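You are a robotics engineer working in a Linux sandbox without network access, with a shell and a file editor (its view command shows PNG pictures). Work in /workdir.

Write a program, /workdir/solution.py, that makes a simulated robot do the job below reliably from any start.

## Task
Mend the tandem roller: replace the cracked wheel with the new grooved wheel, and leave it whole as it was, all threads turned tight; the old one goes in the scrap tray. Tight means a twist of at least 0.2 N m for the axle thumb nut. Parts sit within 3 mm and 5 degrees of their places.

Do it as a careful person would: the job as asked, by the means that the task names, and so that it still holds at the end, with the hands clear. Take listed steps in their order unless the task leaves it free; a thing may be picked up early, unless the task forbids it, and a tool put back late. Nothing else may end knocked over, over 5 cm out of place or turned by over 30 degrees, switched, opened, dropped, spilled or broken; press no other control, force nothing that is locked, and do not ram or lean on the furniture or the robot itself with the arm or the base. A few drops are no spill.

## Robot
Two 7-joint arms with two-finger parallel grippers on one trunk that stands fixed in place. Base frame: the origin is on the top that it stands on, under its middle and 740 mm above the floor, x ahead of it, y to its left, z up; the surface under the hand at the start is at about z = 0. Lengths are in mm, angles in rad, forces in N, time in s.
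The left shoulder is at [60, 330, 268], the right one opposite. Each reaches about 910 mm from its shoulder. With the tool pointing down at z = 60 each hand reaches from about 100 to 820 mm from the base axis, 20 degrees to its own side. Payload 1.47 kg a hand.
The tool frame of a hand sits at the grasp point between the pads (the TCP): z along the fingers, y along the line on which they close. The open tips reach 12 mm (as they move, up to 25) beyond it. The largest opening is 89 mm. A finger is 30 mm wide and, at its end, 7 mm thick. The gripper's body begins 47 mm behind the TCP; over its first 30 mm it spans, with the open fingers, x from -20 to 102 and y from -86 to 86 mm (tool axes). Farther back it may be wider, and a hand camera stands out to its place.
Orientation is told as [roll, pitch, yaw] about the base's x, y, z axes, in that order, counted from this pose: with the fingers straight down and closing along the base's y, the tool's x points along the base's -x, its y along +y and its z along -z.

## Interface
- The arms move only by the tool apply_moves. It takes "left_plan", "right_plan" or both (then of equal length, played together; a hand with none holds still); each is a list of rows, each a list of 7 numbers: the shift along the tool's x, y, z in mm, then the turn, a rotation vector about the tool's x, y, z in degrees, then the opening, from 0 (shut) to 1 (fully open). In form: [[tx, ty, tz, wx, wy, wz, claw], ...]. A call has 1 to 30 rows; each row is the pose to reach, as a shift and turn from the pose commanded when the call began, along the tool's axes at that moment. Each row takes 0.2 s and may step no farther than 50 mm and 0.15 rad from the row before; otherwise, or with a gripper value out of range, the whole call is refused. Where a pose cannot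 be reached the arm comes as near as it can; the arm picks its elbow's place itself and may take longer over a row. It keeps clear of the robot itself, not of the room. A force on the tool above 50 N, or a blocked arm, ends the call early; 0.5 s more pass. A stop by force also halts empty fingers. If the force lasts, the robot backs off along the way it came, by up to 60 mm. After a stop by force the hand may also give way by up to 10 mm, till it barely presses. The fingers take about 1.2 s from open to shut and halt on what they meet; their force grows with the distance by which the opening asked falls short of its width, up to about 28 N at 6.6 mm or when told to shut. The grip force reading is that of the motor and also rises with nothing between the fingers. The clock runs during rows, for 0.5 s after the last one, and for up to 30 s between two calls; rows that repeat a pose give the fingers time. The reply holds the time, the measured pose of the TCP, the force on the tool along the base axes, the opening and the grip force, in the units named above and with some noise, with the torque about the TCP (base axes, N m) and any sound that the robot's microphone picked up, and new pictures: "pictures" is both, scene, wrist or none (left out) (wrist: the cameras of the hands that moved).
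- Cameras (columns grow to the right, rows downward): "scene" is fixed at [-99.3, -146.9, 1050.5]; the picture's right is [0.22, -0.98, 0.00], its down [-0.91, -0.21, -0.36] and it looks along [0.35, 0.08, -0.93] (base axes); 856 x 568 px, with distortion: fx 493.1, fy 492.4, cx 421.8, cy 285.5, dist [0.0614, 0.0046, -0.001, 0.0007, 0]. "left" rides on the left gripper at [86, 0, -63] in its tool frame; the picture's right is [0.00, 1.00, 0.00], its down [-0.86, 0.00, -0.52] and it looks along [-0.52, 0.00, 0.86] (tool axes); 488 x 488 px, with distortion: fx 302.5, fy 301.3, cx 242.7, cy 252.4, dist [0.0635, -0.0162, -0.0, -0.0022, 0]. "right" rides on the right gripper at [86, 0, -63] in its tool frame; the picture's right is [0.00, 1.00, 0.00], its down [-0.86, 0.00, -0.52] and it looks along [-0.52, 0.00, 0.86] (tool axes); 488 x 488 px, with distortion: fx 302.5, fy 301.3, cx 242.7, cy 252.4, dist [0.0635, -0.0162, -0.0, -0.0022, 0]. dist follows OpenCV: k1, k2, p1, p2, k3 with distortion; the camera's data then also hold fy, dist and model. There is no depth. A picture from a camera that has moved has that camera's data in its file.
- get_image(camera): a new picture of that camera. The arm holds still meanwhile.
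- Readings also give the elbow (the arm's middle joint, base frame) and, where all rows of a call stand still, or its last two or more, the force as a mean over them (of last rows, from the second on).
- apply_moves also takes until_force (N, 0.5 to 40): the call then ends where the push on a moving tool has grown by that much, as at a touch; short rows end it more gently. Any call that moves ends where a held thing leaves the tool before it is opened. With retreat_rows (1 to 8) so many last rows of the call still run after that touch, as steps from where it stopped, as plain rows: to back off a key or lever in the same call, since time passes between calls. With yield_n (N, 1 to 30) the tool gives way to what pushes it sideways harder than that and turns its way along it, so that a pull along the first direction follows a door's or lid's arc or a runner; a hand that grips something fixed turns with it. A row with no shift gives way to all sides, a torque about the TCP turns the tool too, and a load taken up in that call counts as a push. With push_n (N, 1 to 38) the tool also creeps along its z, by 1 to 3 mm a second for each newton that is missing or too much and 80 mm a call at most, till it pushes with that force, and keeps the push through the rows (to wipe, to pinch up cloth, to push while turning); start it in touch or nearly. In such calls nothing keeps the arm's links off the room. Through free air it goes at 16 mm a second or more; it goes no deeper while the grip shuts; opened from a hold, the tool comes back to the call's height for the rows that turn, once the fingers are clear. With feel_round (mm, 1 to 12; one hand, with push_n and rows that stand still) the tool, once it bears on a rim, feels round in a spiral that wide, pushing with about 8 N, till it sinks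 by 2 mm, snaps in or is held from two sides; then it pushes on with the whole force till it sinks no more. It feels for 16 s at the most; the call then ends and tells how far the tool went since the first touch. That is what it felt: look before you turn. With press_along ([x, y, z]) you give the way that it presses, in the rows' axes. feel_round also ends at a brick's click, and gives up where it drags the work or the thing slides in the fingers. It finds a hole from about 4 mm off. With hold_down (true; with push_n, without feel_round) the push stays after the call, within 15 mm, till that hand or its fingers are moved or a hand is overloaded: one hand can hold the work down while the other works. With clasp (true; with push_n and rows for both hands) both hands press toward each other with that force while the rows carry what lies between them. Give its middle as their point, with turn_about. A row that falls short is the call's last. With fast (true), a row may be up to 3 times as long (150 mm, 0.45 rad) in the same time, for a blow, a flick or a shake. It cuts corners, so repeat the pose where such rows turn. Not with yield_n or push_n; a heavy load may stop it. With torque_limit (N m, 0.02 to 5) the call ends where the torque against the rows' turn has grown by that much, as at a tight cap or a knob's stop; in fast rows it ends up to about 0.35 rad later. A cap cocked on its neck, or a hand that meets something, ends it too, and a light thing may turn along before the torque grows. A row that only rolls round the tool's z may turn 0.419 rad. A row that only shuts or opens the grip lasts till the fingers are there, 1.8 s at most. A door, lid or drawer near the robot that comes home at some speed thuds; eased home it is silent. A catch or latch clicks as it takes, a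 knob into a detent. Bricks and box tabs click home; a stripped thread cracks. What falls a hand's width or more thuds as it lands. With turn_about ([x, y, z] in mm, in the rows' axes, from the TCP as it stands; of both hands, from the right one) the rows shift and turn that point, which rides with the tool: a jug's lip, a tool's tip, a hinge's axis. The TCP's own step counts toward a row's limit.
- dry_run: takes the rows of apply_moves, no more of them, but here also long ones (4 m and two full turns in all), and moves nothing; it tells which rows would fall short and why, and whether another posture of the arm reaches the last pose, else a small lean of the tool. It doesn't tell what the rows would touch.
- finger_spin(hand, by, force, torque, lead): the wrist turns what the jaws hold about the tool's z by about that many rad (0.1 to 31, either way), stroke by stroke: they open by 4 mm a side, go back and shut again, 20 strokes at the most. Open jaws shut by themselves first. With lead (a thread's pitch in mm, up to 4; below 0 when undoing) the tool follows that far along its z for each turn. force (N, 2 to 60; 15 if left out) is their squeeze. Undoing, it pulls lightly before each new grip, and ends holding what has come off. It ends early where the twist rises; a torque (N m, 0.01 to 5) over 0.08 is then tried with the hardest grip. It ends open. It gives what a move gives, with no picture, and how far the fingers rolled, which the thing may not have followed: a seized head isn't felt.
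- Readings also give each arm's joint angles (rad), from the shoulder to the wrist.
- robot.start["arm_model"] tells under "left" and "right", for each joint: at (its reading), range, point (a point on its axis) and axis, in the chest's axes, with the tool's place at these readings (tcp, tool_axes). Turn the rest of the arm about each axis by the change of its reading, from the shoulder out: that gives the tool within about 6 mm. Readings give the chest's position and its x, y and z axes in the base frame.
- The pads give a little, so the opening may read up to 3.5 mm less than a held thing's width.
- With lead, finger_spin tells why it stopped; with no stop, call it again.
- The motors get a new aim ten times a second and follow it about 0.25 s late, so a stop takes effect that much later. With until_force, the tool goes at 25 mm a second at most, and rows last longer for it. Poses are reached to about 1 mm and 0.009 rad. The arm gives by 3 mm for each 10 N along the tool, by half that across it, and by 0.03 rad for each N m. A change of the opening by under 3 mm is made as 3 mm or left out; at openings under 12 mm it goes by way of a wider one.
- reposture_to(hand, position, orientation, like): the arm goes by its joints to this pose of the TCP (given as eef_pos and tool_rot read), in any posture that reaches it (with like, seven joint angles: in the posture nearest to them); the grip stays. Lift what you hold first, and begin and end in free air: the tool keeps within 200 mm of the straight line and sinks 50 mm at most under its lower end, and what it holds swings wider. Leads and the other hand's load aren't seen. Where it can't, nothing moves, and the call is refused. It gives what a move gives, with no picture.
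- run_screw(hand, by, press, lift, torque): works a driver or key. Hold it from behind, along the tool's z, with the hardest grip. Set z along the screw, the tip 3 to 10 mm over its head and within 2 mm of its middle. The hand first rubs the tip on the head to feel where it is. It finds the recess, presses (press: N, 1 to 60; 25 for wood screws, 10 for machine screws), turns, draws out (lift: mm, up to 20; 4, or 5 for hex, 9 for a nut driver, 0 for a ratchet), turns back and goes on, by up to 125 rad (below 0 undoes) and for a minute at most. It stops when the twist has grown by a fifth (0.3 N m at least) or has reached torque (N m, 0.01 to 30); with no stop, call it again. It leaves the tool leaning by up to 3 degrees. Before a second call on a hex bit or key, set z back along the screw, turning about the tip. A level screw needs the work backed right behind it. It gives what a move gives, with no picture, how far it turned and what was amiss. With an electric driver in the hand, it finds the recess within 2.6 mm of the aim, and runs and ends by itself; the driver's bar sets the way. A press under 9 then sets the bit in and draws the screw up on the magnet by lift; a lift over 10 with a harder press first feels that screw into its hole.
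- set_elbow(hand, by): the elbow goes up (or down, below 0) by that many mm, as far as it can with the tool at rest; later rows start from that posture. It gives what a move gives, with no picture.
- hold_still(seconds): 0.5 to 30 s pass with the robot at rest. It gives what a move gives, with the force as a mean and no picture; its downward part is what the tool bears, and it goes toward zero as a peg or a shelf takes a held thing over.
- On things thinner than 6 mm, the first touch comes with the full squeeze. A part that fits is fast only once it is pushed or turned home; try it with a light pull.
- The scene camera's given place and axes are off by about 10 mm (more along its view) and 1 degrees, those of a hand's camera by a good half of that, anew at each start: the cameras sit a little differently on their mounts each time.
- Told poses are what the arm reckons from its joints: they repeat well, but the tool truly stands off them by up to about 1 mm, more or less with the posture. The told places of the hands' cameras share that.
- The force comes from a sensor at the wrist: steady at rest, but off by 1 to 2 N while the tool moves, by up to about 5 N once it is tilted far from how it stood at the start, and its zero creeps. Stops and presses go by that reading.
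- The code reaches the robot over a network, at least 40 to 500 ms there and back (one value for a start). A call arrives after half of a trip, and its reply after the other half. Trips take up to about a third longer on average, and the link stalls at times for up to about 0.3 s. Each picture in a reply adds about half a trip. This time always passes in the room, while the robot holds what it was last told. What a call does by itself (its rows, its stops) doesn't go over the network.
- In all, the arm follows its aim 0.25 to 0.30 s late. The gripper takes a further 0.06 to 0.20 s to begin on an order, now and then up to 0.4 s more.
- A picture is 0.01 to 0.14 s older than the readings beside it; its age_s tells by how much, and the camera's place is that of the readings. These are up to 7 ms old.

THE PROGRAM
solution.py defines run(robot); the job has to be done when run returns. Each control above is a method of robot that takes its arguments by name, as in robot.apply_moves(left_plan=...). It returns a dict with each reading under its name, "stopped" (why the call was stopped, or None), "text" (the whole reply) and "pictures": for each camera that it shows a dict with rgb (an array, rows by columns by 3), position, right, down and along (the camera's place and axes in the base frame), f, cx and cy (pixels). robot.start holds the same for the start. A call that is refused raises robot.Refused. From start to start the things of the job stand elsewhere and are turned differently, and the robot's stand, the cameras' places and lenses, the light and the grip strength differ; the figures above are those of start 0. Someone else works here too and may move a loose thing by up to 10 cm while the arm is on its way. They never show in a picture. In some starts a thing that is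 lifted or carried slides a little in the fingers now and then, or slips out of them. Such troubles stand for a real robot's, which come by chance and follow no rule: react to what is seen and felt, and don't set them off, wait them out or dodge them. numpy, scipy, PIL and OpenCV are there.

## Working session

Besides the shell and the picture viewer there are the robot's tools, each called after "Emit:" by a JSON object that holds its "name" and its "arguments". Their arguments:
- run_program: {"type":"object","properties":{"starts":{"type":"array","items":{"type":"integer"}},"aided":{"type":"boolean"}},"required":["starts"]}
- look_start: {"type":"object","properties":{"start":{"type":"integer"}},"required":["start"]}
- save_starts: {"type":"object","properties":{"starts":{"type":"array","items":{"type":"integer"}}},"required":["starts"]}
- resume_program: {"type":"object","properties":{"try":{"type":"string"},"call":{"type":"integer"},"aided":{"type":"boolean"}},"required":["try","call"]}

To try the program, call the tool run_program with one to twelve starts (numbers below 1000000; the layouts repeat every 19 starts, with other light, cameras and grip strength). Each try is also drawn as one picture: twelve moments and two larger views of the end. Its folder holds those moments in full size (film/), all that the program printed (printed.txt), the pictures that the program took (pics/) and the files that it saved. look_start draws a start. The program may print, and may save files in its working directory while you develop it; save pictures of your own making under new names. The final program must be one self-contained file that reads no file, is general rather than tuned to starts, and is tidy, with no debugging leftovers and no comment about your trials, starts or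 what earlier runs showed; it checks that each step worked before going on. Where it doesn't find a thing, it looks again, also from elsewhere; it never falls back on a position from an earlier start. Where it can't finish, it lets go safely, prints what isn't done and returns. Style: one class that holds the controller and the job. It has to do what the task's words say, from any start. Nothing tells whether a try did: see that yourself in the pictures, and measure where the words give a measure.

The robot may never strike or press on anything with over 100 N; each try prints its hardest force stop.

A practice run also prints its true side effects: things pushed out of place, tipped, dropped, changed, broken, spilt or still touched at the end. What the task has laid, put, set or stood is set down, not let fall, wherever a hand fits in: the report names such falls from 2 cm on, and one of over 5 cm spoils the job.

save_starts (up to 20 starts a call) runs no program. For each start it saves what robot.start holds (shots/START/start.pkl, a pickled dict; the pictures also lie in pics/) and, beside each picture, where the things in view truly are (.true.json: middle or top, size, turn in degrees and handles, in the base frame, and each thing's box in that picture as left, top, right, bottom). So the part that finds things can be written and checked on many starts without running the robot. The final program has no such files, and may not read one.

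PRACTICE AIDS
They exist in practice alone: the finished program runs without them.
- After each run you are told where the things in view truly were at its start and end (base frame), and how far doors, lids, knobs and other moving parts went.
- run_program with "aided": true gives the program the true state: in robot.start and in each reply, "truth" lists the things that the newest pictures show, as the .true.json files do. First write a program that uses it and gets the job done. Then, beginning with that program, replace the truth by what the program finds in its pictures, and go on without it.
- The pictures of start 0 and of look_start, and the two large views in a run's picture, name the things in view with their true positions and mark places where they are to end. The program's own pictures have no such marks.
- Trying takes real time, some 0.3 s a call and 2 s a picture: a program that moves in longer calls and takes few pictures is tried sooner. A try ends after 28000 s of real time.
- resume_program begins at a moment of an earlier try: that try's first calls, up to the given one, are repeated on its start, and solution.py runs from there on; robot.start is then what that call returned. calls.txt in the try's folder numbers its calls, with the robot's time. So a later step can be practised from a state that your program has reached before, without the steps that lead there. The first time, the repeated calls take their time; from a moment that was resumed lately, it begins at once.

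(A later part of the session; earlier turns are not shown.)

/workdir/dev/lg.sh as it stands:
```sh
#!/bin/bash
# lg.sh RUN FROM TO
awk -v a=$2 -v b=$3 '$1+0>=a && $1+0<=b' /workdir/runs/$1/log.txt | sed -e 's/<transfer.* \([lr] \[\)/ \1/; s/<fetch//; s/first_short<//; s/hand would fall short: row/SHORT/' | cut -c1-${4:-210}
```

```bash
cd /workdir && dev/lg.sh 046_start1102 225 262 260; grep "##" runs/046_start1102/log.txt | cut -c1-200 | tail -40
```

```text
225 377.4 dry route<choose<park
226 377.4 dry route<travel<lay
227 380.6 apply_ follow<travel<lay<park l [213.5, -40.2, 72.2] yaw -30.1 lean 0.1 F [0.0, -0.1, -0.3] Tz -0.01 w 22.1 g 27.3 q [0.8, 0.1, 0.4, 2.5, -0.0, 0.6, 0.7]
228 383.2 apply_ feel<lay<park<step_with l [213.7, -39.4, 39.5] yaw -30.1 lean 0.4 F [0.1, 0.2, -0.2] Tz -0.01 w 22.1 g 27.8 q [0.8, 0.2, 0.4, 2.5, -0.1, 0.5, 0.7]
229 385.9 apply_ feel<lay<park<step_with l [214.5, -39.6, 27.1] yaw -30.1 lean 0.4 F [-0.2, 0.2, 0.1] Tz 0.0 w 22.1 g 28.3 q [0.8, 0.2, 0.4, 2.5, -0.2, 0.5, 0.8] stopped in row 9 (left hand): the force on the tool changed by as much as was asked; the commanded
230 387.2 apply_ jaws<let_go<lay<park l [214.4, -39.6, 27.1] yaw -30.1 lean 0.4 F [-0.1, 0.1, -0.4] Tz 0.0 w 33.9 g 0.1 q [0.8, 0.2, 0.4, 2.5, -0.2, 0.5, 0.8]
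231 388.6 apply_ follow<let_go<lay<park l [213.8, -38.8, 72.5] yaw -30.1 lean 0.4 F [0.0, 0.0, -0.2] Tz -0.01 w 33.9 g 0.1 q [0.7, 0.1, 0.4, 2.5, -0.0, 0.6, 0.7]
232 388.6 dry route<choose<square_grasp
233 388.6 dry route<travel<approach
234 391.6 apply_ follow<travel<approach<take l [134.1, 139.0, 89.2] yaw 0.5 lean 0.3 F [0.3, 0.2, -0.3] Tz 0.0 w 60.8 g 0.1 q [0.9, -0.9, 0.4, 3.1, 0.4, 0.9, 0.9]
235 392.8 set_el travel<approach<take<step_with l [134.1, 138.3, 90.1] yaw 0.4 lean 0.2 F [0.1, 0.1, -0.1] Tz 0.0 w 60.8 g 0.0 q [1.0, -0.8, 0.2, 3.1, 0.2, 0.9, 1.1] left hand out of reach, approached as far as the arm can: row 1
236 392.8 pic left look<look<approach<take
236 392.8 ## on roller brown <134.4 140.0 6.0 y-89.7 l0.0> 0.49
237 394.6 apply_ follow<settle<take<step_with l [134.5, 140.8, 51.9] yaw 0.4 lean 0.4 F [0.2, -0.1, -0.2] Tz -0.01 w 60.8 g 0.0 q [1.0, -0.7, 0.3, 3.2, 0.3, 0.6, 1.0]
238 395.8 apply_ follow<settle<take<step_with l [134.5, 140.6, 52.1] yaw 0.4 lean 0.3 F [0.2, 0.0, -0.2] Tz -0.01 w 60.8 g 0.0 q [1.0, -0.7, 0.3, 3.2, 0.3, 0.6, 1.0]
239 397.0 apply_ follow<settle<take<step_with l [134.4, 139.8, 53.1] yaw 0.4 lean 0.3 F [0.0, 0.3, -0.3] Tz 0.01 w 60.8 g 0.0 q [1.0, -0.7, 0.3, 3.2, 0.3, 0.6, 1.0]
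240 398.6 apply_ feel<take<step_with<step_with l [134.4, 140.0, 42.3] yaw 0.4 lean 0.5 F [0.0, 0.1, -0.2] Tz 0.0 w 60.8 g 0.0 q [1.0, -0.6, 0.4, 3.2, 0.4, 0.6, 0.9] left hand out of reach, approached as far as the arm can: row 4 (row 4: the arm would meet the 
241 399.6 apply_ follow<settle<take<step_with l [134.5, 140.0, 42.4] yaw 0.4 lean 0.3 F [0.1, 0.0, -0.3] Tz 0.0 w 60.8 g 0.0 q [1.0, -0.6, 0.4, 3.2, 0.4, 0.6, 0.9] left hand out of reach, approached as far as the arm can: row 1 (row 1: the arm would meet the r
242 400.5 apply_ follow<settle<take<step_with l [134.5, 140.0, 42.4] yaw 0.4 lean 0.4 F [0.1, 0.1, -0.3] Tz 0.0 w 60.8 g 0.0 q [1.0, -0.6, 0.4, 3.2, 0.4, 0.6, 0.9]
242 400.5 ## TROUBLE cracked wheel the arm did not get through (out of reach)
243 403.8 apply_ feel<back_off l [134.1, 140.3, 89.9] yaw 0.4 lean 0.4 F [0.2, 0.2, -0.3] Tz 0.0 w 60.8 g 0.2 q [0.9, -0.9, 0.4, 3.1, 0.4, 0.9, 0.9]
244 403.8 dry route<choose<square_grasp
245 403.8 dry route<travel<approach
246 405.5 apply_ follow<travel<approach<take l [133.6, 139.5, 90.6] yaw -0.1 lean 0.4 F [0.1, 0.0, -0.1] Tz -0.01 w 60.8 g 0.1 q [0.9, -0.8, 0.4, 3.1, 0.4, 0.9, 0.9]
247 405.5 pic left look<look<approach<take
247 405.5 ## on roller brown <134.0 140.4 6.0 y-89.7 l0.0> 0.51
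248 407.3 apply_ follow<settle<take<step_with l [134.8, 140.2, 52.3] yaw 0.4 lean 0.3 F [0.1, 0.1, -0.2] Tz -0.01 w 60.8 g 0.0 q [0.9, -0.7, 0.4, 3.2, 0.4, 0.7, 1.0]
249 408.5 apply_ follow<settle<take<step_with l [134.0, 140.6, 52.3] yaw 0.4 lean 0.3 F [0.1, 0.1, -0.1] Tz -0.01 w 60.8 g 0.0 q [1.0, -0.7, 0.4, 3.2, 0.4, 0.7, 0.9]
250 409.9 apply_ feel<take<step_with<step_with l [134.1, 140.3, 47.9] yaw 0.4 lean 0.3 F [0.0, 0.1, -0.2] Tz -0.01 w 60.8 g 0.1 q [1.0, -0.6, 0.4, 3.2, 0.4, 0.6, 0.9] left hand out of reach, approached as far as the arm can: row 3 (row 3: the arm would meet th
251 410.9 apply_ follow<settle<take<step_with l [134.2, 140.2, 48.0] yaw 0.4 lean 0.3 F [-0.1, 0.2, -0.1] Tz -0.01 w 60.8 g 0.1 q [1.0, -0.6, 0.4, 3.2, 0.4, 0.6, 0.9] left hand out of reach, approached as far as the arm can: row 1 (row 1: the arm would meet th
252 411.8 apply_ follow<settle<take<step_with l [134.2, 140.2, 48.0] yaw 0.4 lean 0.3 F [0.0, 0.2, -0.3] Tz -0.01 w 60.8 g 0.1 q [1.0, -0.6, 0.4, 3.2, 0.4, 0.6, 0.9]
252 411.8 ## TROUBLE cracked wheel the arm did not get through (out of reach)
253 414.8 apply_ feel<back_off l [134.2, 140.0, 90.1] yaw 0.4 lean 0.4 F [0.0, -0.1, -0.2] Tz -0.01 w 60.8 g 0.1 q [0.9, -0.9, 0.4, 3.1, 0.4, 0.9, 1.0]
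254 414.8 dry route<choose<square_grasp
255 414.8 dry route<travel<approach
256 416.5 apply_ follow<travel<approach<take l [134.7, 140.9, 89.8] yaw 0.4 lean 0.4 F [0.0, 0.0, -0.2] Tz -0.01 w 60.8 g 0.1 q [0.9, -0.9, 0.4, 3.1, 0.4, 0.9, 0.9]
257 416.5 pic left look<look<approach<take
257 416.5 ## on roller brown <134.5 140.1 6.0 y-89.7 l0.0> 0.50
258 418.4 apply_ follow<settle<take<step_with l [133.8, 140.7, 53.4] yaw 0.4 lean 0.0 F [-0.1, 0.0, -0.2] Tz -0.01 w 60.8 g 0.0 q [0.9, -0.7, 0.4, 3.2, 0.4, 0.7, 0.9]
259 419.6 apply_ follow<settle<take<step_with l [134.6, 139.7, 52.2] yaw 0.4 lean 0.1 F [-0.3, 0.1, -0.1] Tz 0.0 w 60.8 g 0.1 q [0.9, -0.7, 0.4, 3.2, 0.4, 0.7, 0.9]
260 421.1 apply_ feel<take<step_with<step_with l [134.4, 140.1, 42.1] yaw 0.4 lean 0.1 F [0.2, -0.1, -0.1] Tz -0.02 w 60.8 g 0.0 q [0.9, -0.6, 0.4, 3.2, 0.4, 0.6, 0.9] left hand out of reach, approached as far as the arm can: row 4 (row 4: the arm would meet t
261 422.1 apply_ follow<settle<take<step_with l [134.5, 140.0, 42.2] yaw 0.4 lean 0.0 F [0.1, -0.1, -0.1] Tz -0.02 w 60.8 g 0.1 q [0.9, -0.6, 0.4, 3.2, 0.4, 0.6, 0.9] left hand out of reach, approached as far as the arm can: row 1 (row 1: the arm would meet th
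262 423.1 apply_ follow<settle<take<step_with l [134.5, 140.0, 42.2] yaw 0.4 lean 0.0 F [0.1, 0.1, -0.1] Tz -0.02 w 60.8 g 0.0 q [0.9, -0.6, 0.4, 3.2, 0.4, 0.6, 0.9]
262 423.1 ## TROUBLE cracked wheel the arm did not get through (out of reach)
41 56.1 ## leaflet <397.3 172.3 0.0 y-84.8 l0.0> 18.65
84 100.5 ## calibrate 18 [2.48, 0.53, 2.78, -0.32, -0.18, -0.77, 0.33, -19.69, -0.2] 0.38
84 100.5 ## calibrate 18 [2.35, 0.69, 2.47, -0.29, -0.14, -0.68, 0.02, -0.02, -0.09] 0.34
84 100.5 ## leaflet <396.2 169.8 0.0 y-84.3 l0.0> 21.70
90 115.7 ## on roller brass <134.2 139.2 37.0 y-89.7 l0.0> 1.00
128 201.0 ## hold thumb nut
140 219.9 ## on roller brass <133.6 61.7 37.0 y-89.7 l0.0> 1.00
183 316.1 ## hold thumb nut
195 334.4 ## on roller dark <141.4 100.1 29.0 y-89.7 l0.0> 0.99
201 343.6 ## hold cover
214 363.3 ## wheels [0.9700000286102295, 0.0] [0.009999999776482582, 1.0]
218 366.6 ## on roller orange <133.4 140.3 20.0 y-89.7 l0.0> 0.73
223 374.0 ## hold spacer
236 392.8 ## on roller brown <134.4 140.0 6.0 y-89.7 l0.0> 0.49
242 400.5 ## TROUBLE cracked wheel the arm did not get through (out of reach)
247 405.5 ## on roller brown <134.0 140.4 6.0 y-89.7 l0.0> 0.51
252 411.8 ## TROUBLE cracked wheel the arm did not get through (out of reach)
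257 416.5 ## on roller brown <134.5 140.1 6.0 y-89.7 l0.0> 0.50
262 423.1 ## TROUBLE cracked wheel the arm did not get through (out of reach)
267 428.0 ## on roller brown <134.4 140.2 6.0 y-89.7 l0.0> 0.48
272 434.7 ## TROUBLE cracked wheel the arm did not get through (out of reach)
277 439.8 ## on roller brown <134.1 140.3 6.0 y-89.7 l0.0> 0.49
281 445.2 ## TROUBLE cracked wheel the arm did not get through (out of reach)
286 450.1 ## on roller brown <134.1 140.3 6.0 y-89.7 l0.0> 0.49
290 455.6 ## TROUBLE cracked wheel the arm did not get through (out of reach)
295 460.5 ## on roller brown <134.0 140.0 6.0 y-89.7 l0.0> 0.50
299 465.5 ## TROUBLE cracked wheel the arm did not get through (out of reach)
304 470.2 ## on roller brown <134.3 140.2 6.0 y-89.7 l0.0> 0.51
308 475.6 ## TROUBLE cracked wheel the arm did not get through (out of reach)
313 480.5 ## on roller brown <133.9 140.4 6.0 y-89.7 l0.0> 0.49
317 486.1 ## TROUBLE cracked wheel the arm did not get through (out of reach)
323 492.4 ## on roller brown <134.1 140.0 6.0 y-89.7 l0.0> 0.51
328 499.0 ## TROUBLE cracked wheel the arm did not get through (out of reach)
328 499.0 ## FAILED the cracked wheel: the arm did not get through (out of reach)
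```

```bash
cd /workdir && ls runs/046_start1102; cat dev/drive.py; cat dev/hook.py
```

```text
calls.txt
film
film.png
log.txt
meta.pkl
pics
printed.txt
solution.py
DROPS = {}
BIAS = 0
COVER_DROPS = 0
OTHER_HAND = False
class Dev(RollerMender):
    def note(s,*a):
        s.robot.log('##',*[_fmt(x) for x in a])
        if a[0]=='TROUBLE':
            s.robot.troubles.append(f'{s.robot.n}:{a[1][:6]}:{a[2][:34]}')
        if a[0]=='FAILED': s.robot.log(_tb.format_exc())
        if a[0]=='gap' and a[1]>2.5: s.robot.troubles.append('p')
        if a[0]=='twist': s.robot.troubles.append('tw%.2f'%a[1])
        if a[0] in('recognise','on roller','grip','hold','spot') and s.robot.start.get('truth'):
            p=a[2][:2,3] if a[0]=='spot' else s.here()[:2,3]; T=[t for t in s.robot.lasttruth if 'centre' in t and t['name'] not in('leaflet','tandem roller carriage') and norm(np.array(t['centre'][:2])-p)<45]
            s.robot.log('   truth',*[f"{t['name'][:7]}{t['centre']}y{t['yaw']}t{t['tilt']}" for t in T])
    def measure_roller(s):
        if OTHER_HAND:
            s.main_hand=[h for h in HANDS if h!=s.main_hand][0]; s.use(s.main_hand)
        return RollerMender.measure_roller(s)
    def look(s,camera=None):
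        v=RollerMender.look(s,camera)
        if s.load: s.robot.meta[-1]['grip']=s.grip.copy()
        return v
    def spot(s,views,part,near,radius):
        s.robot.meta[-1]['spot']=dict(n=len(views),shape=part.shape.colour,near=near.copy(),radius=radius,others=s.likes_of(part),roller=s.roller,tray=s.tray)
        out=RollerMender.spot(s,views,part,near,radius); s.robot.meta[-1]['spot']['out']=out; return out
    def step_with(s,part,deliver,lean):
        if not hasattr(part,'drops'): part.drops=DROPS.get(part.shape.colour,0); s.rng=getattr(s,'rng',None) or np.random.default_rng(int(abs(s.roller[0,3])*1000)+21)
        if s.load is not None and s.hand==s.main_hand and s.held_squarely() and part.drops>0:
            part.drops-=1; r=s.rng; here=s.here()
            at=s.roller@pose(r.uniform(-70,70),r.choice([-22,8,38])+r.uniform(-14,14),60+part.shape.grasp)
            for turn in (0,30,-30,60,-60):
                goal=pose(*at[:3,3],yaw_of(here)+turn)@pitched(r.uniform(-10,10))
                if s.route(goal): break
            else: return False
            s.travel(goal); s.robot.log('## DROP',part.name,_fmt(inv(s.roller)@goal)); part.pose=s.here()@s.grip; s.load=None; part.place='lost'
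            s.jaws(min(part.shape.width+30,88)); s.command('hold_still',seconds=1.0); s.robot.troubles.append('D'); return False
        return RollerMender.step_with(s,part,deliver,lean)
    def transfer(s,part,deliver):
        for k in range(4):
            try: return RollerMender.transfer(s,part,deliver)
            except RuntimeError as e:
                if not DROPS or 'lie level' not in str(e): raise
    def mount_part(s,part):
        if not BIAS: return RollerMender.mount_part(s,part)
        seat=part.seat; a=s.rng.uniform(0,6.3); part.seat=pose(BIAS*np.cos(a),BIAS*np.sin(a))@seat
        try: return RollerMender.mount_part(s,part)
        finally: part.seat=seat
    def let_fall(s,part):
        r=s.rng; here=s.here()
        at=s.roller@pose(r.uniform(-12,12),8+r.choice([-1,1])*r.uniform(3,58),57+part.shape.grasp)
        small=r.random()<0.45
        if small: at=s.roller@pose(r.uniform(-1,1),8+r.uniform(-6,4),57+part.shape.grasp)
        yaws=sorted([yaw_of(s.roller),yaw_of(s.roller)+180],key=lambda y:abs(s.roll_at(pose(*at[:3,3],y))))
        goal=pose(*at[:3,3],yaws[0]+r.uniform(-8,8)*(0.1 if small else 1))
        if small: goal=pose(*at[:3,3],yaw_of(s.roller)-yaw_of(s.grip))@pose(*-s.grip[:2,3])
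        if not s.route(goal): return
        s.travel(goal); s.robot.log('## DROP',part.name,_fmt(inv(s.roller)@goal)); part.pose=s.here()@s.grip; s.load=None; part.place='lost'
        s.jaws(min(part.shape.width+30,88)); s.command('hold_still',seconds=1.0); s.robot.troubles.append('D')
    def remove_cracked_wheel(s):
        if not COVER_DROPS: return RollerMender.remove_cracked_wheel(s)
        for k in range(COVER_DROPS):
            RollerMender.transfer(s,s.cover,s.let_fall); RollerMender.transfer(s,s.cover,s.park)
        raise RuntimeError('TEST OVER')
def run(robot):
    t=Tap(robot); t.troubles=[]; m=Dev(t); t.ctl=m
    m.mend(); print(*t.troubles[:40]); t.done()

# ---- development harness
import pickle as _pickle, time as _time, traceback as _tb
class Tap:
    def __init__(s, robot):
        s._r=robot; s.start=robot.start; s.Refused=robot.Refused; s.n=0; s.f=open('log.txt','w'); s.meta=[]; s.ctl=None; s.truth={}; s.clock=0; s.lasttruth=robot.start.get('truth')
    def log(s,*a):
        print(s.n,round(s.clock,1),*a,file=s.f,flush=True)
    def where(s):
        import sys
        f=sys._getframe(2); out=[]
        while f:
            if f.f_code.co_name not in ('command','play','call','<genexpr>','<listcomp>','run','<lambda>','wrapped') and f.f_globals is globals(): out.append(f.f_code.co_name)
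            f=f.f_back
        return '<'.join(out[:4])
    def __getattr__(s,name):
        def call(**kw):
            w=s.where()
            try: rep=getattr(s._r,name)(**kw)
            except s._r.Refused as e:
                s.log('REFUSED',name,w,str(e)[:300]); raise
            s.n+=1; h=s.ctl.hand if s.ctl else 'left'
            if 'clock' in rep: s.clock=rep['clock']
            if rep.get('truth'): s.lasttruth=rep['truth']
            extra=[l[:330] for l in rep['text'].split('\n') if not l.startswith(('left_','right_','chest','clock','left joints','right joints'))]
            if name=='get_image':
                c=kw['camera']; p=rep['pictures'][c]
                s.meta.append(dict(n=s.n,camera=c,where=w,position=np.array(p['position']),hand=s.ctl.here(),truth=rep.get('truth'),opening=s.ctl.opening[h],load=s.ctl.load.name if s.ctl.load else None,mount={k:v.copy() for k,v in s.ctl.mount.items()}))
                s.log('pic',c,w)
            elif name=='dry_run': s.log('dry',w,*[e[:200] for e in extra if 'short' in e])
            else:
                s.ctl.state=rep; fr=s.ctl.here(); y,l=yaw_and_lean(fr)
                s.log(name[:6],w,h[0],rep[h+'_eef_pos'],'yaw %.1f lean %.1f'%(y,norm(l)),'F',rep[h+'_force'],'Tz',rep[h+'_ft_torque'][2],'w',rep[h+'_width'],'g',rep[h+'_grasp_force'],'q',np.round(rep[h+'_joint angles'],1).tolist(),*extra)
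            return rep
        return call
    def done(s):
        _pickle.dump(s.meta,open('meta.pkl','wb')); s.f.close()
def _fmt(x):
    if isinstance(x,np.ndarray) and x.ndim==3: return _fmt([x[0],x[-1]])
    if isinstance(x,np.ndarray):
        if x.shape==(4,4): return '<%.1f %.1f %.1f y%.1f l%.1f>'%(*x[:3,3],yaw_of(x),norm(yaw_and_lean(x)[1]))
        return str(np.round(x,2).tolist())
    if isinstance(x,(float,np.floating)): return '%.2f'%x
    if isinstance(x,(list,tuple)): return '['+', '.join(_fmt(y) for y in x)+']'
    if isinstance(x,SimpleNamespace): return getattr(x,'name','?')
    return str(x)
```

```bash
cd /workdir && dev/lg.sh 046_start1102 232 242 600; dev/lg.sh 046_start1102 214 224 330
```

```text
232 388.6 dry route<choose<square_grasp
233 388.6 dry route<travel<approach
234 391.6 apply_ follow<travel<approach<take l [134.1, 139.0, 89.2] yaw 0.5 lean 0.3 F [0.3, 0.2, -0.3] Tz 0.0 w 60.8 g 0.1 q [0.9, -0.9, 0.4, 3.1, 0.4, 0.9, 0.9]
235 392.8 set_el travel<approach<take<step_with l [134.1, 138.3, 90.1] yaw 0.4 lean 0.2 F [0.1, 0.1, -0.1] Tz 0.0 w 60.8 g 0.0 q [1.0, -0.8, 0.2, 3.1, 0.2, 0.9, 1.1] left hand out of reach, approached as far as the arm can: row 1
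236 392.8 pic left look<look<approach<take
236 392.8 ## on roller brown <134.4 140.0 6.0 y-89.7 l0.0> 0.49
237 394.6 apply_ follow<settle<take<step_with l [134.5, 140.8, 51.9] yaw 0.4 lean 0.4 F [0.2, -0.1, -0.2] Tz -0.01 w 60.8 g 0.0 q [1.0, -0.7, 0.3, 3.2, 0.3, 0.6, 1.0]
238 395.8 apply_ follow<settle<take<step_with l [134.5, 140.6, 52.1] yaw 0.4 lean 0.3 F [0.2, 0.0, -0.2] Tz -0.01 w 60.8 g 0.0 q [1.0, -0.7, 0.3, 3.2, 0.3, 0.6, 1.0]
239 397.0 apply_ follow<settle<take<step_with l [134.4, 139.8, 53.1] yaw 0.4 lean 0.3 F [0.0, 0.3, -0.3] Tz 0.01 w 60.8 g 0.0 q [1.0, -0.7, 0.3, 3.2, 0.3, 0.6, 1.0]
240 398.6 apply_ feel<take<step_with<step_with l [134.4, 140.0, 42.3] yaw 0.4 lean 0.5 F [0.0, 0.1, -0.2] Tz 0.0 w 60.8 g 0.0 q [1.0, -0.6, 0.4, 3.2, 0.4, 0.6, 0.9] left hand out of reach, approached as far as the arm can: row 4 (row 4: the arm would meet the robot's body; short by 5.0 mm and 0.0 rad)
241 399.6 apply_ follow<settle<take<step_with l [134.5, 140.0, 42.4] yaw 0.4 lean 0.3 F [0.1, 0.0, -0.3] Tz 0.0 w 60.8 g 0.0 q [1.0, -0.6, 0.4, 3.2, 0.4, 0.6, 0.9] left hand out of reach, approached as far as the arm can: row 1 (row 1: the arm would meet the robot's body; short by 12.0 mm and 0.0 rad)
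242 400.5 apply_ follow<settle<take<step_with l [134.5, 140.0, 42.4] yaw 0.4 lean 0.4 F [0.1, 0.1, -0.3] Tz 0.0 w 60.8 g 0.0 q [1.0, -0.6, 0.4, 3.2, 0.4, 0.6, 0.9]
242 400.5 ## TROUBLE cracked wheel the arm did not get through (out of reach)
214 363.3 pic left look<look<find_cracked_wheel<remove_cracked_wheel
214 363.3 ## wheels [0.9700000286102295, 0.0] [0.009999999776482582, 1.0]
215 363.3 dry route<choose<square_grasp
216 363.3 dry route<travel<approach
217 366.6 apply_ follow<travel<approach<take l [134.3, 139.5, 107.7] yaw 0.3 lean 0.3 F [0.1, 0.0, -0.1] Tz -0.01 w 35.3 g 0.1 q [1.1, -0.9, 0.1, 3.1, 0.1, 0.9, 1.2]
218 366.6 pic left look<look<approach<take
218 366.6 ## on roller orange <133.4 140.3 20.0 y-89.7 l0.0> 0.73
219 368.5 apply_ follow<settle<take<step_with l [133.7, 139.8, 64.8] yaw 0.5 lean 0.2 F [0.0, 0.0, 0.1] Tz 0.0 w 35.3 g 0.0 q [1.2, -0.7, 0.1, 3.2, 0.1, 0.7, 1.2]
220 369.7 apply_ follow<settle<take<step_with l [133.5, 139.7, 63.4] yaw 0.5 lean 0.2 F [0.2, 0.0, -0.2] Tz 0.0 w 35.3 g 0.1 q [1.2, -0.7, 0.1, 3.2, 0.1, 0.7, 1.2]
221 370.9 apply_ follow<settle<take<step_with l [133.5, 140.0, 64.5] yaw 0.5 lean 0.3 F [-0.1, 0.3, -0.2] Tz -0.01 w 35.3 g 0.1 q [1.2, -0.7, 0.1, 3.2, 0.1, 0.7, 1.2]
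222 372.6 apply_ feel<take<step_with<step_with l [133.4, 140.5, 47.2] yaw 0.5 lean 0.2 F [-0.2, 0.0, 0.1] Tz -0.01 w 35.3 g 0.1 q [1.0, -0.6, 0.4, 3.2, 0.4, 0.6, 1.0]
223 374.0 apply_ jaws<close_on<take<step_with l [133.4, 140.0, 47.3] yaw 0.5 lean 0.2 F [0.1, -2.4, 0.3] Tz -0.02 w 22.1 g 27.7 q [1.0, -0.6, 0.4, 3.2, 0.4, 0.6, 1.0]
223 374.0 ## hold spacer
224 377.4 apply_ feel<take<step_with<step_with l [133.2, 140.1, 83.8] yaw 0.5 lean 0.2 F [0.0, 0.1, -0.4] Tz 0.0 w 22.1 g 27.9 q [0.9, -0.8, 0.4, 3.1, 0.4, 0.9, 1.0]
```

View /workdir/runs/046_start1102/film.png

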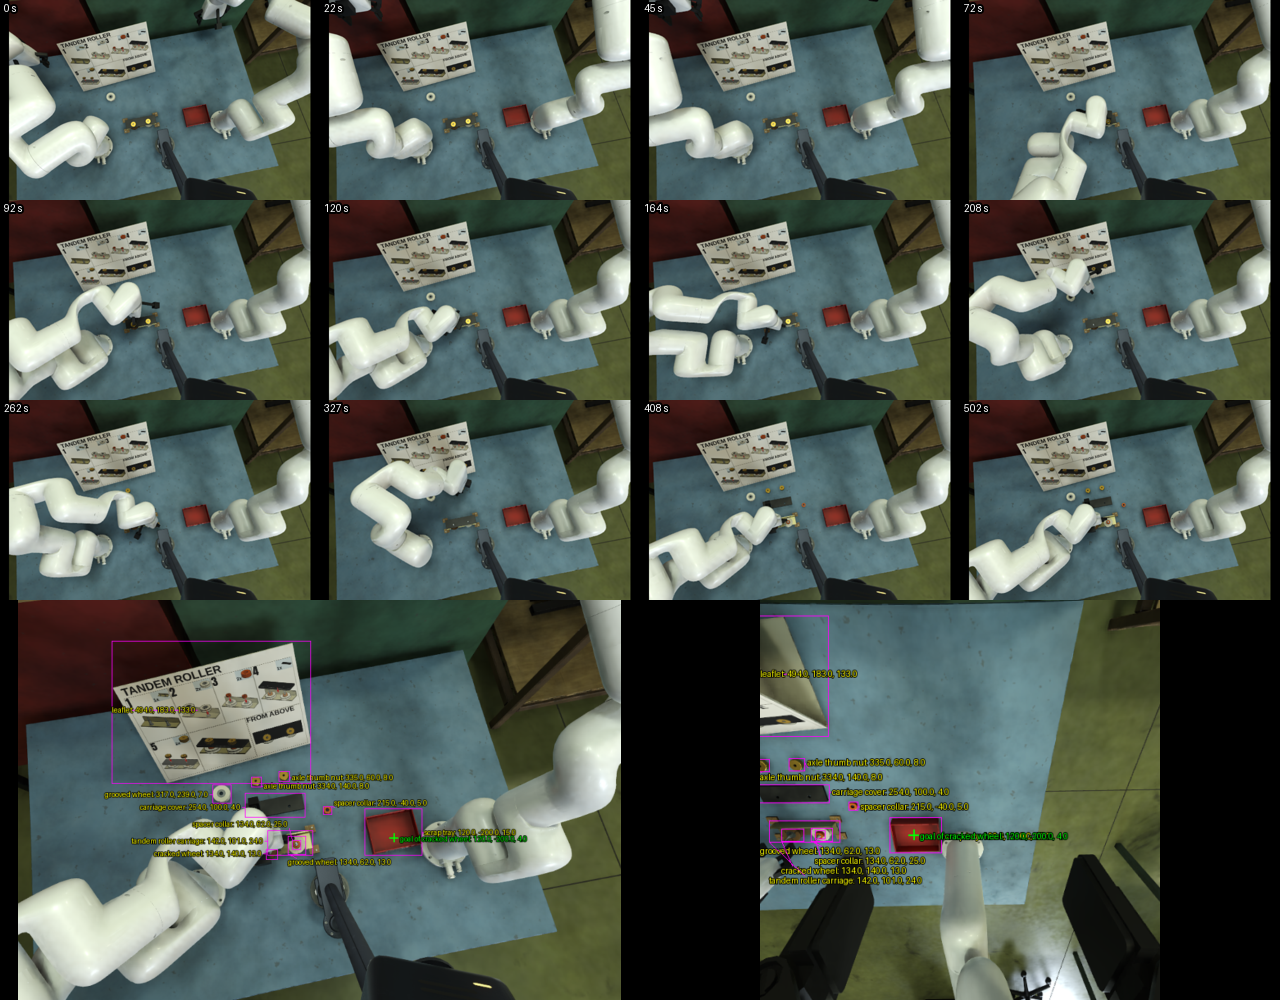

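```bash
cd /workdir && for d in runs/*_start*; do n=${d##*start}; n=${n%%[!0-9]*}; if [ -n "$n" ] && [ $((n % 19)) -eq 0 ] && [ -f $d/log.txt ]; then echo "== $d"; grep -B3 "hold cracked" $d/log.txt | head -3 | cut -c1-230; grep -c "meet the robot" $d/log.txt; fi; done 2>/dev/null | tail -70
```

```text
== runs/013_start0
234 348.5 apply_ follow<settle<take<fetch l [135.8, 140.4, 30.7] yaw -179.7 lean 0.3 F [-0.1, -0.4, 0.4] Tz 0.01 w 60.8 g 0.1 q [1.5, -0.5, -0.5, 3.2, -0.5, 0.5, -1.6]
235 350.3 apply_ jaws<close_on<take<fetch l [135.8, 140.2, 30.8] yaw -179.7 lean 0.2 F [-0.2, 0.0, 0.7] Tz 0.01 w 47.9 g 26.8 q [1.5, -0.5, -0.5, 3.2, -0.5, 0.5, -1.6]
236 350.3 pic left look<note<take<fetch
25
== runs/014_start0
0
== runs/015_start0
257 342.2 apply_ follow<settle<take<fetch l [135.4, 140.4, 31.1] yaw -179.6 lean 0.2 F [-0.5, 0.2, 0.3] Tz 0.01 w 60.8 g 0.0 q [1.5, -0.5, -0.5, 3.2, -0.5, 0.5, -1.7]
258 344.4 apply_ jaws<close_on<take<fetch l [135.4, 140.0, 31.0] yaw 180.0 lean 0.3 F [-0.4, -3.0, 0.1] Tz 0.0 w 47.9 g 26.8 q [1.4, -0.5, -0.5, 3.2, -0.5, 0.5, -1.7]
259 344.4 pic left look<look<note<take
0
== runs/017_start0
10
== runs/020_start0
20
== runs/021_start0
0
== runs/023_start95
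237 404.6 apply_ follow<settle<take<step_with l [135.7, 139.7, 30.5] yaw -0.1 lean 0.1 F [-0.8, -0.2, -0.2] Tz 0.0 w 60.8 g 0.0 q [1.5, -0.5, -0.5, 3.2, -0.5, 0.5, 1.5]
238 405.9 apply_ follow<settle<take<step_with l [134.4, 139.8, 30.4] yaw -0.1 lean 0.1 F [-0.7, -0.5, -0.3] Tz 0.0 w 60.8 g 0.1 q [1.5, -0.5, -0.5, 3.2, -0.5, 0.5, 1.5]
239 408.0 apply_ jaws<close_on<take<step_with l [134.5, 139.4, 30.6] yaw -0.0 lean 0.3 F [-0.4, -0.6, 0.1] Tz -0.01 w 48.1 g 27.2 q [1.5, -0.5, -0.5, 3.2, -0.5, 0.5, 1.5]
0
== runs/027_start0
0
== runs/029_start0
1
== runs/030_start304
238 380.4 apply_ feel<take<step_with<step_with l [135.8, 140.4, 30.7] yaw 0.1 lean 0.2 F [0.4, 0.2, 0.5] Tz 0.01 w 61.2 g 0.0 q [1.5, -0.5, -0.5, 3.2, -0.5, 0.5, 1.5] stops so far: 1, the hardest at 50 N
239 381.5 apply_ follow<settle<take<step_with l [136.0, 140.1, 30.9] yaw 0.1 lean 0.2 F [0.2, 0.4, 0.2] Tz 0.02 w 61.2 g 0.1 q [1.5, -0.5, -0.5, 3.2, -0.5, 0.5, 1.5] stops so far: 1, the hardest at 50 N
240 383.6 apply_ jaws<close_on<take<step_with l [136.6, 139.6, 31.3] yaw 0.2 lean 0.0 F [-0.5, -2.0, -0.1] Tz 0.01 w 47.9 g 23.4 q [1.5, -0.5, -0.5, 3.2, -0.5, 0.5, 1.5] stops so far: 1, the hardest at 50 N
26
== runs/031_start304
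0
== runs/036_start0
0
== runs/039_start304
0
== runs/040_start570
263 441.0 apply_ follow<settle<take<step_with r [135.3, 140.2, 52.1] yaw 0.0 lean 0.1 F [-0.1, 0.6, -0.2] Tz 0.0 w 60.8 g 0.1 q [0.8, 0.4, 0.6, 2.2, -0.3, 0.7, 1.7]
264 443.1 apply_ feel<take<step_with<step_with r [135.2, 140.3, 30.4] yaw -0.1 lean 0.1 F [0.0, 0.5, -0.2] Tz 0.0 w 60.8 g 0.0 q [0.8, 0.4, 0.6, 2.2, -0.4, 0.6, 1.7]
265 445.4 apply_ jaws<close_on<take<step_with r [135.2, 140.2, 30.6] yaw -0.1 lean 0.1 F [-0.2, 0.5, 0.0] Tz 0.0 w 48.0 g 27.0 q [0.8, 0.4, 0.6, 2.2, -0.4, 0.6, 1.7]
4
== runs/041_start0
245 348.7 apply_ feel<take<step_with<step_with r [136.0, 140.6, 31.2] yaw -0.2 lean 0.2 F [0.1, 0.1, 0.3] Tz 0.01 w 60.8 g 0.0 q [1.0, 0.4, 0.4, 2.2, -0.2, 0.6, 1.6]
246 349.7 apply_ follow<settle<take<step_with r [136.4, 139.2, 30.4] yaw 0.3 lean 0.4 F [-0.1, 0.1, -0.1] Tz 0.01 w 60.8 g 0.2 q [1.0, 0.4, 0.4, 2.2, -0.2, 0.6, 1.6]
247 351.8 apply_ jaws<close_on<take<step_with r [136.3, 139.2, 30.3] yaw 0.3 lean 0.3 F [-0.2, 0.1, 0.3] Tz 0.01 w 47.5 g 27.3 q [1.0, 0.4, 0.4, 2.2, -0.2, 0.6, 1.6]
0
== runs/041_start19
247 363.7 apply_ follow<settle<take<step_with r [136.5, 139.0, 31.2] yaw 0.0 lean 0.2 F [-0.3, 0.8, 0.8] Tz 0.01 w 60.7 g 0.0 q [1.0, 0.4, 0.4, 2.2, -0.3, 0.6, 1.6]
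248 364.8 apply_ follow<settle<take<step_with r [135.8, 138.6, 30.9] yaw -0.0 lean 0.3 F [-0.3, 0.6, 0.9] Tz 0.01 w 60.7 g 0.0 q [1.0, 0.4, 0.4, 2.2, -0.3, 0.6, 1.6]
249 367.0 apply_ jaws<close_on<take<step_with r [135.9, 138.8, 30.6] yaw -0.0 lean 0.3 F [-0.2, 0.7, 0.8] Tz 0.01 w 47.9 g 27.1 q [1.0, 0.4, 0.4, 2.2, -0.3, 0.6, 1.6]
2
== runs/042_start0
251 349.6 apply_ feel<take<step_with<step_with r [136.9, 138.8, 30.8] yaw 0.3 lean 0.4 F [0.1, -0.1, 0.1] Tz 0.01 w 60.8 g 0.1 q [1.0, 0.4, 0.4, 2.2, -0.3, 0.6, 1.6]
252 350.6 apply_ follow<settle<take<step_with r [136.8, 139.0, 30.7] yaw -0.2 lean 0.4 F [0.1, 0.2, 0.4] Tz -0.01 w 60.8 g 0.0 q [1.0, 0.4, 0.4, 2.2, -0.3, 0.6, 1.6]
253 352.6 apply_ jaws<close_on<take<step_with r [136.8, 139.0, 30.8] yaw -0.2 lean 0.4 F [0.2, 0.0, 0.6] Tz 0.01 w 47.9 g 27.1 q [1.0, 0.4, 0.4, 2.2, -0.3, 0.6, 1.6]
2
== runs/042_start19
244 362.0 apply_ follow<settle<take<step_with r [136.5, 138.9, 52.7] yaw -0.1 lean 0.2 F [-0.1, 1.0, 0.6] Tz 0.01 w 60.7 g 0.0 q [1.0, 0.3, 0.4, 2.2, -0.2, 0.6, 1.6]
245 363.9 apply_ feel<take<step_with<step_with r [136.0, 138.8, 30.4] yaw -0.1 lean 0.1 F [-0.3, 0.8, 0.9] Tz 0.01 w 60.7 g 0.1 q [1.0, 0.4, 0.4, 2.2, -0.3, 0.6, 1.6]
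246 365.9 apply_ jaws<close_on<take<step_with r [136.1, 138.8, 30.8] yaw -0.1 lean 0.1 F [-0.3, 0.9, 1.0] Tz 0.01 w 47.9 g 27.5 q [1.0, 0.4, 0.4, 2.2, -0.3, 0.6, 1.6]
2
== runs/043_start1007
271 468.7 apply_ follow<settle<take<step_with l [136.2, 136.9, 30.4] yaw 0.7 lean 0.2 F [-1.4, 0.5, 0.2] Tz -0.01 w 60.8 g 0.1 q [1.4, -0.5, -0.3, 3.2, -0.4, 0.5, 1.4]
272 469.9 apply_ follow<settle<take<step_with l [135.6, 137.8, 30.2] yaw 0.2 lean 0.2 F [-1.1, 0.5, 0.2] Tz 0.0 w 60.8 g 0.0 q [1.4, -0.5, -0.3, 3.2, -0.4, 0.5, 1.4]
273 472.1 apply_ jaws<close_on<take<step_with l [135.8, 138.0, 30.2] yaw 0.2 lean 0.3 F [-2.9, 2.4, 1.8] Tz 0.0 w 47.6 g 27.1 q [1.4, -0.5, -0.3, 3.2, -0.4, 0.5, 1.4]
0
== runs/046_start1102
20
```

```bash
cd /workdir && grep -l "meet the robot" runs/0[2-4]*/log.txt | while read f; do echo "$f $(grep -v ' dry ' $f | grep -c 'meet the robot')"; done | awk '$2>0'
```

```text
runs/028_start2/log.txt 4
runs/040_start570/log.txt 4
runs/041_start19/log.txt 2
runs/042_start0/log.txt 2
runs/042_start19/log.txt 2
runs/043_start1021/log.txt 4
runs/046_start1102/log.txt 20
```

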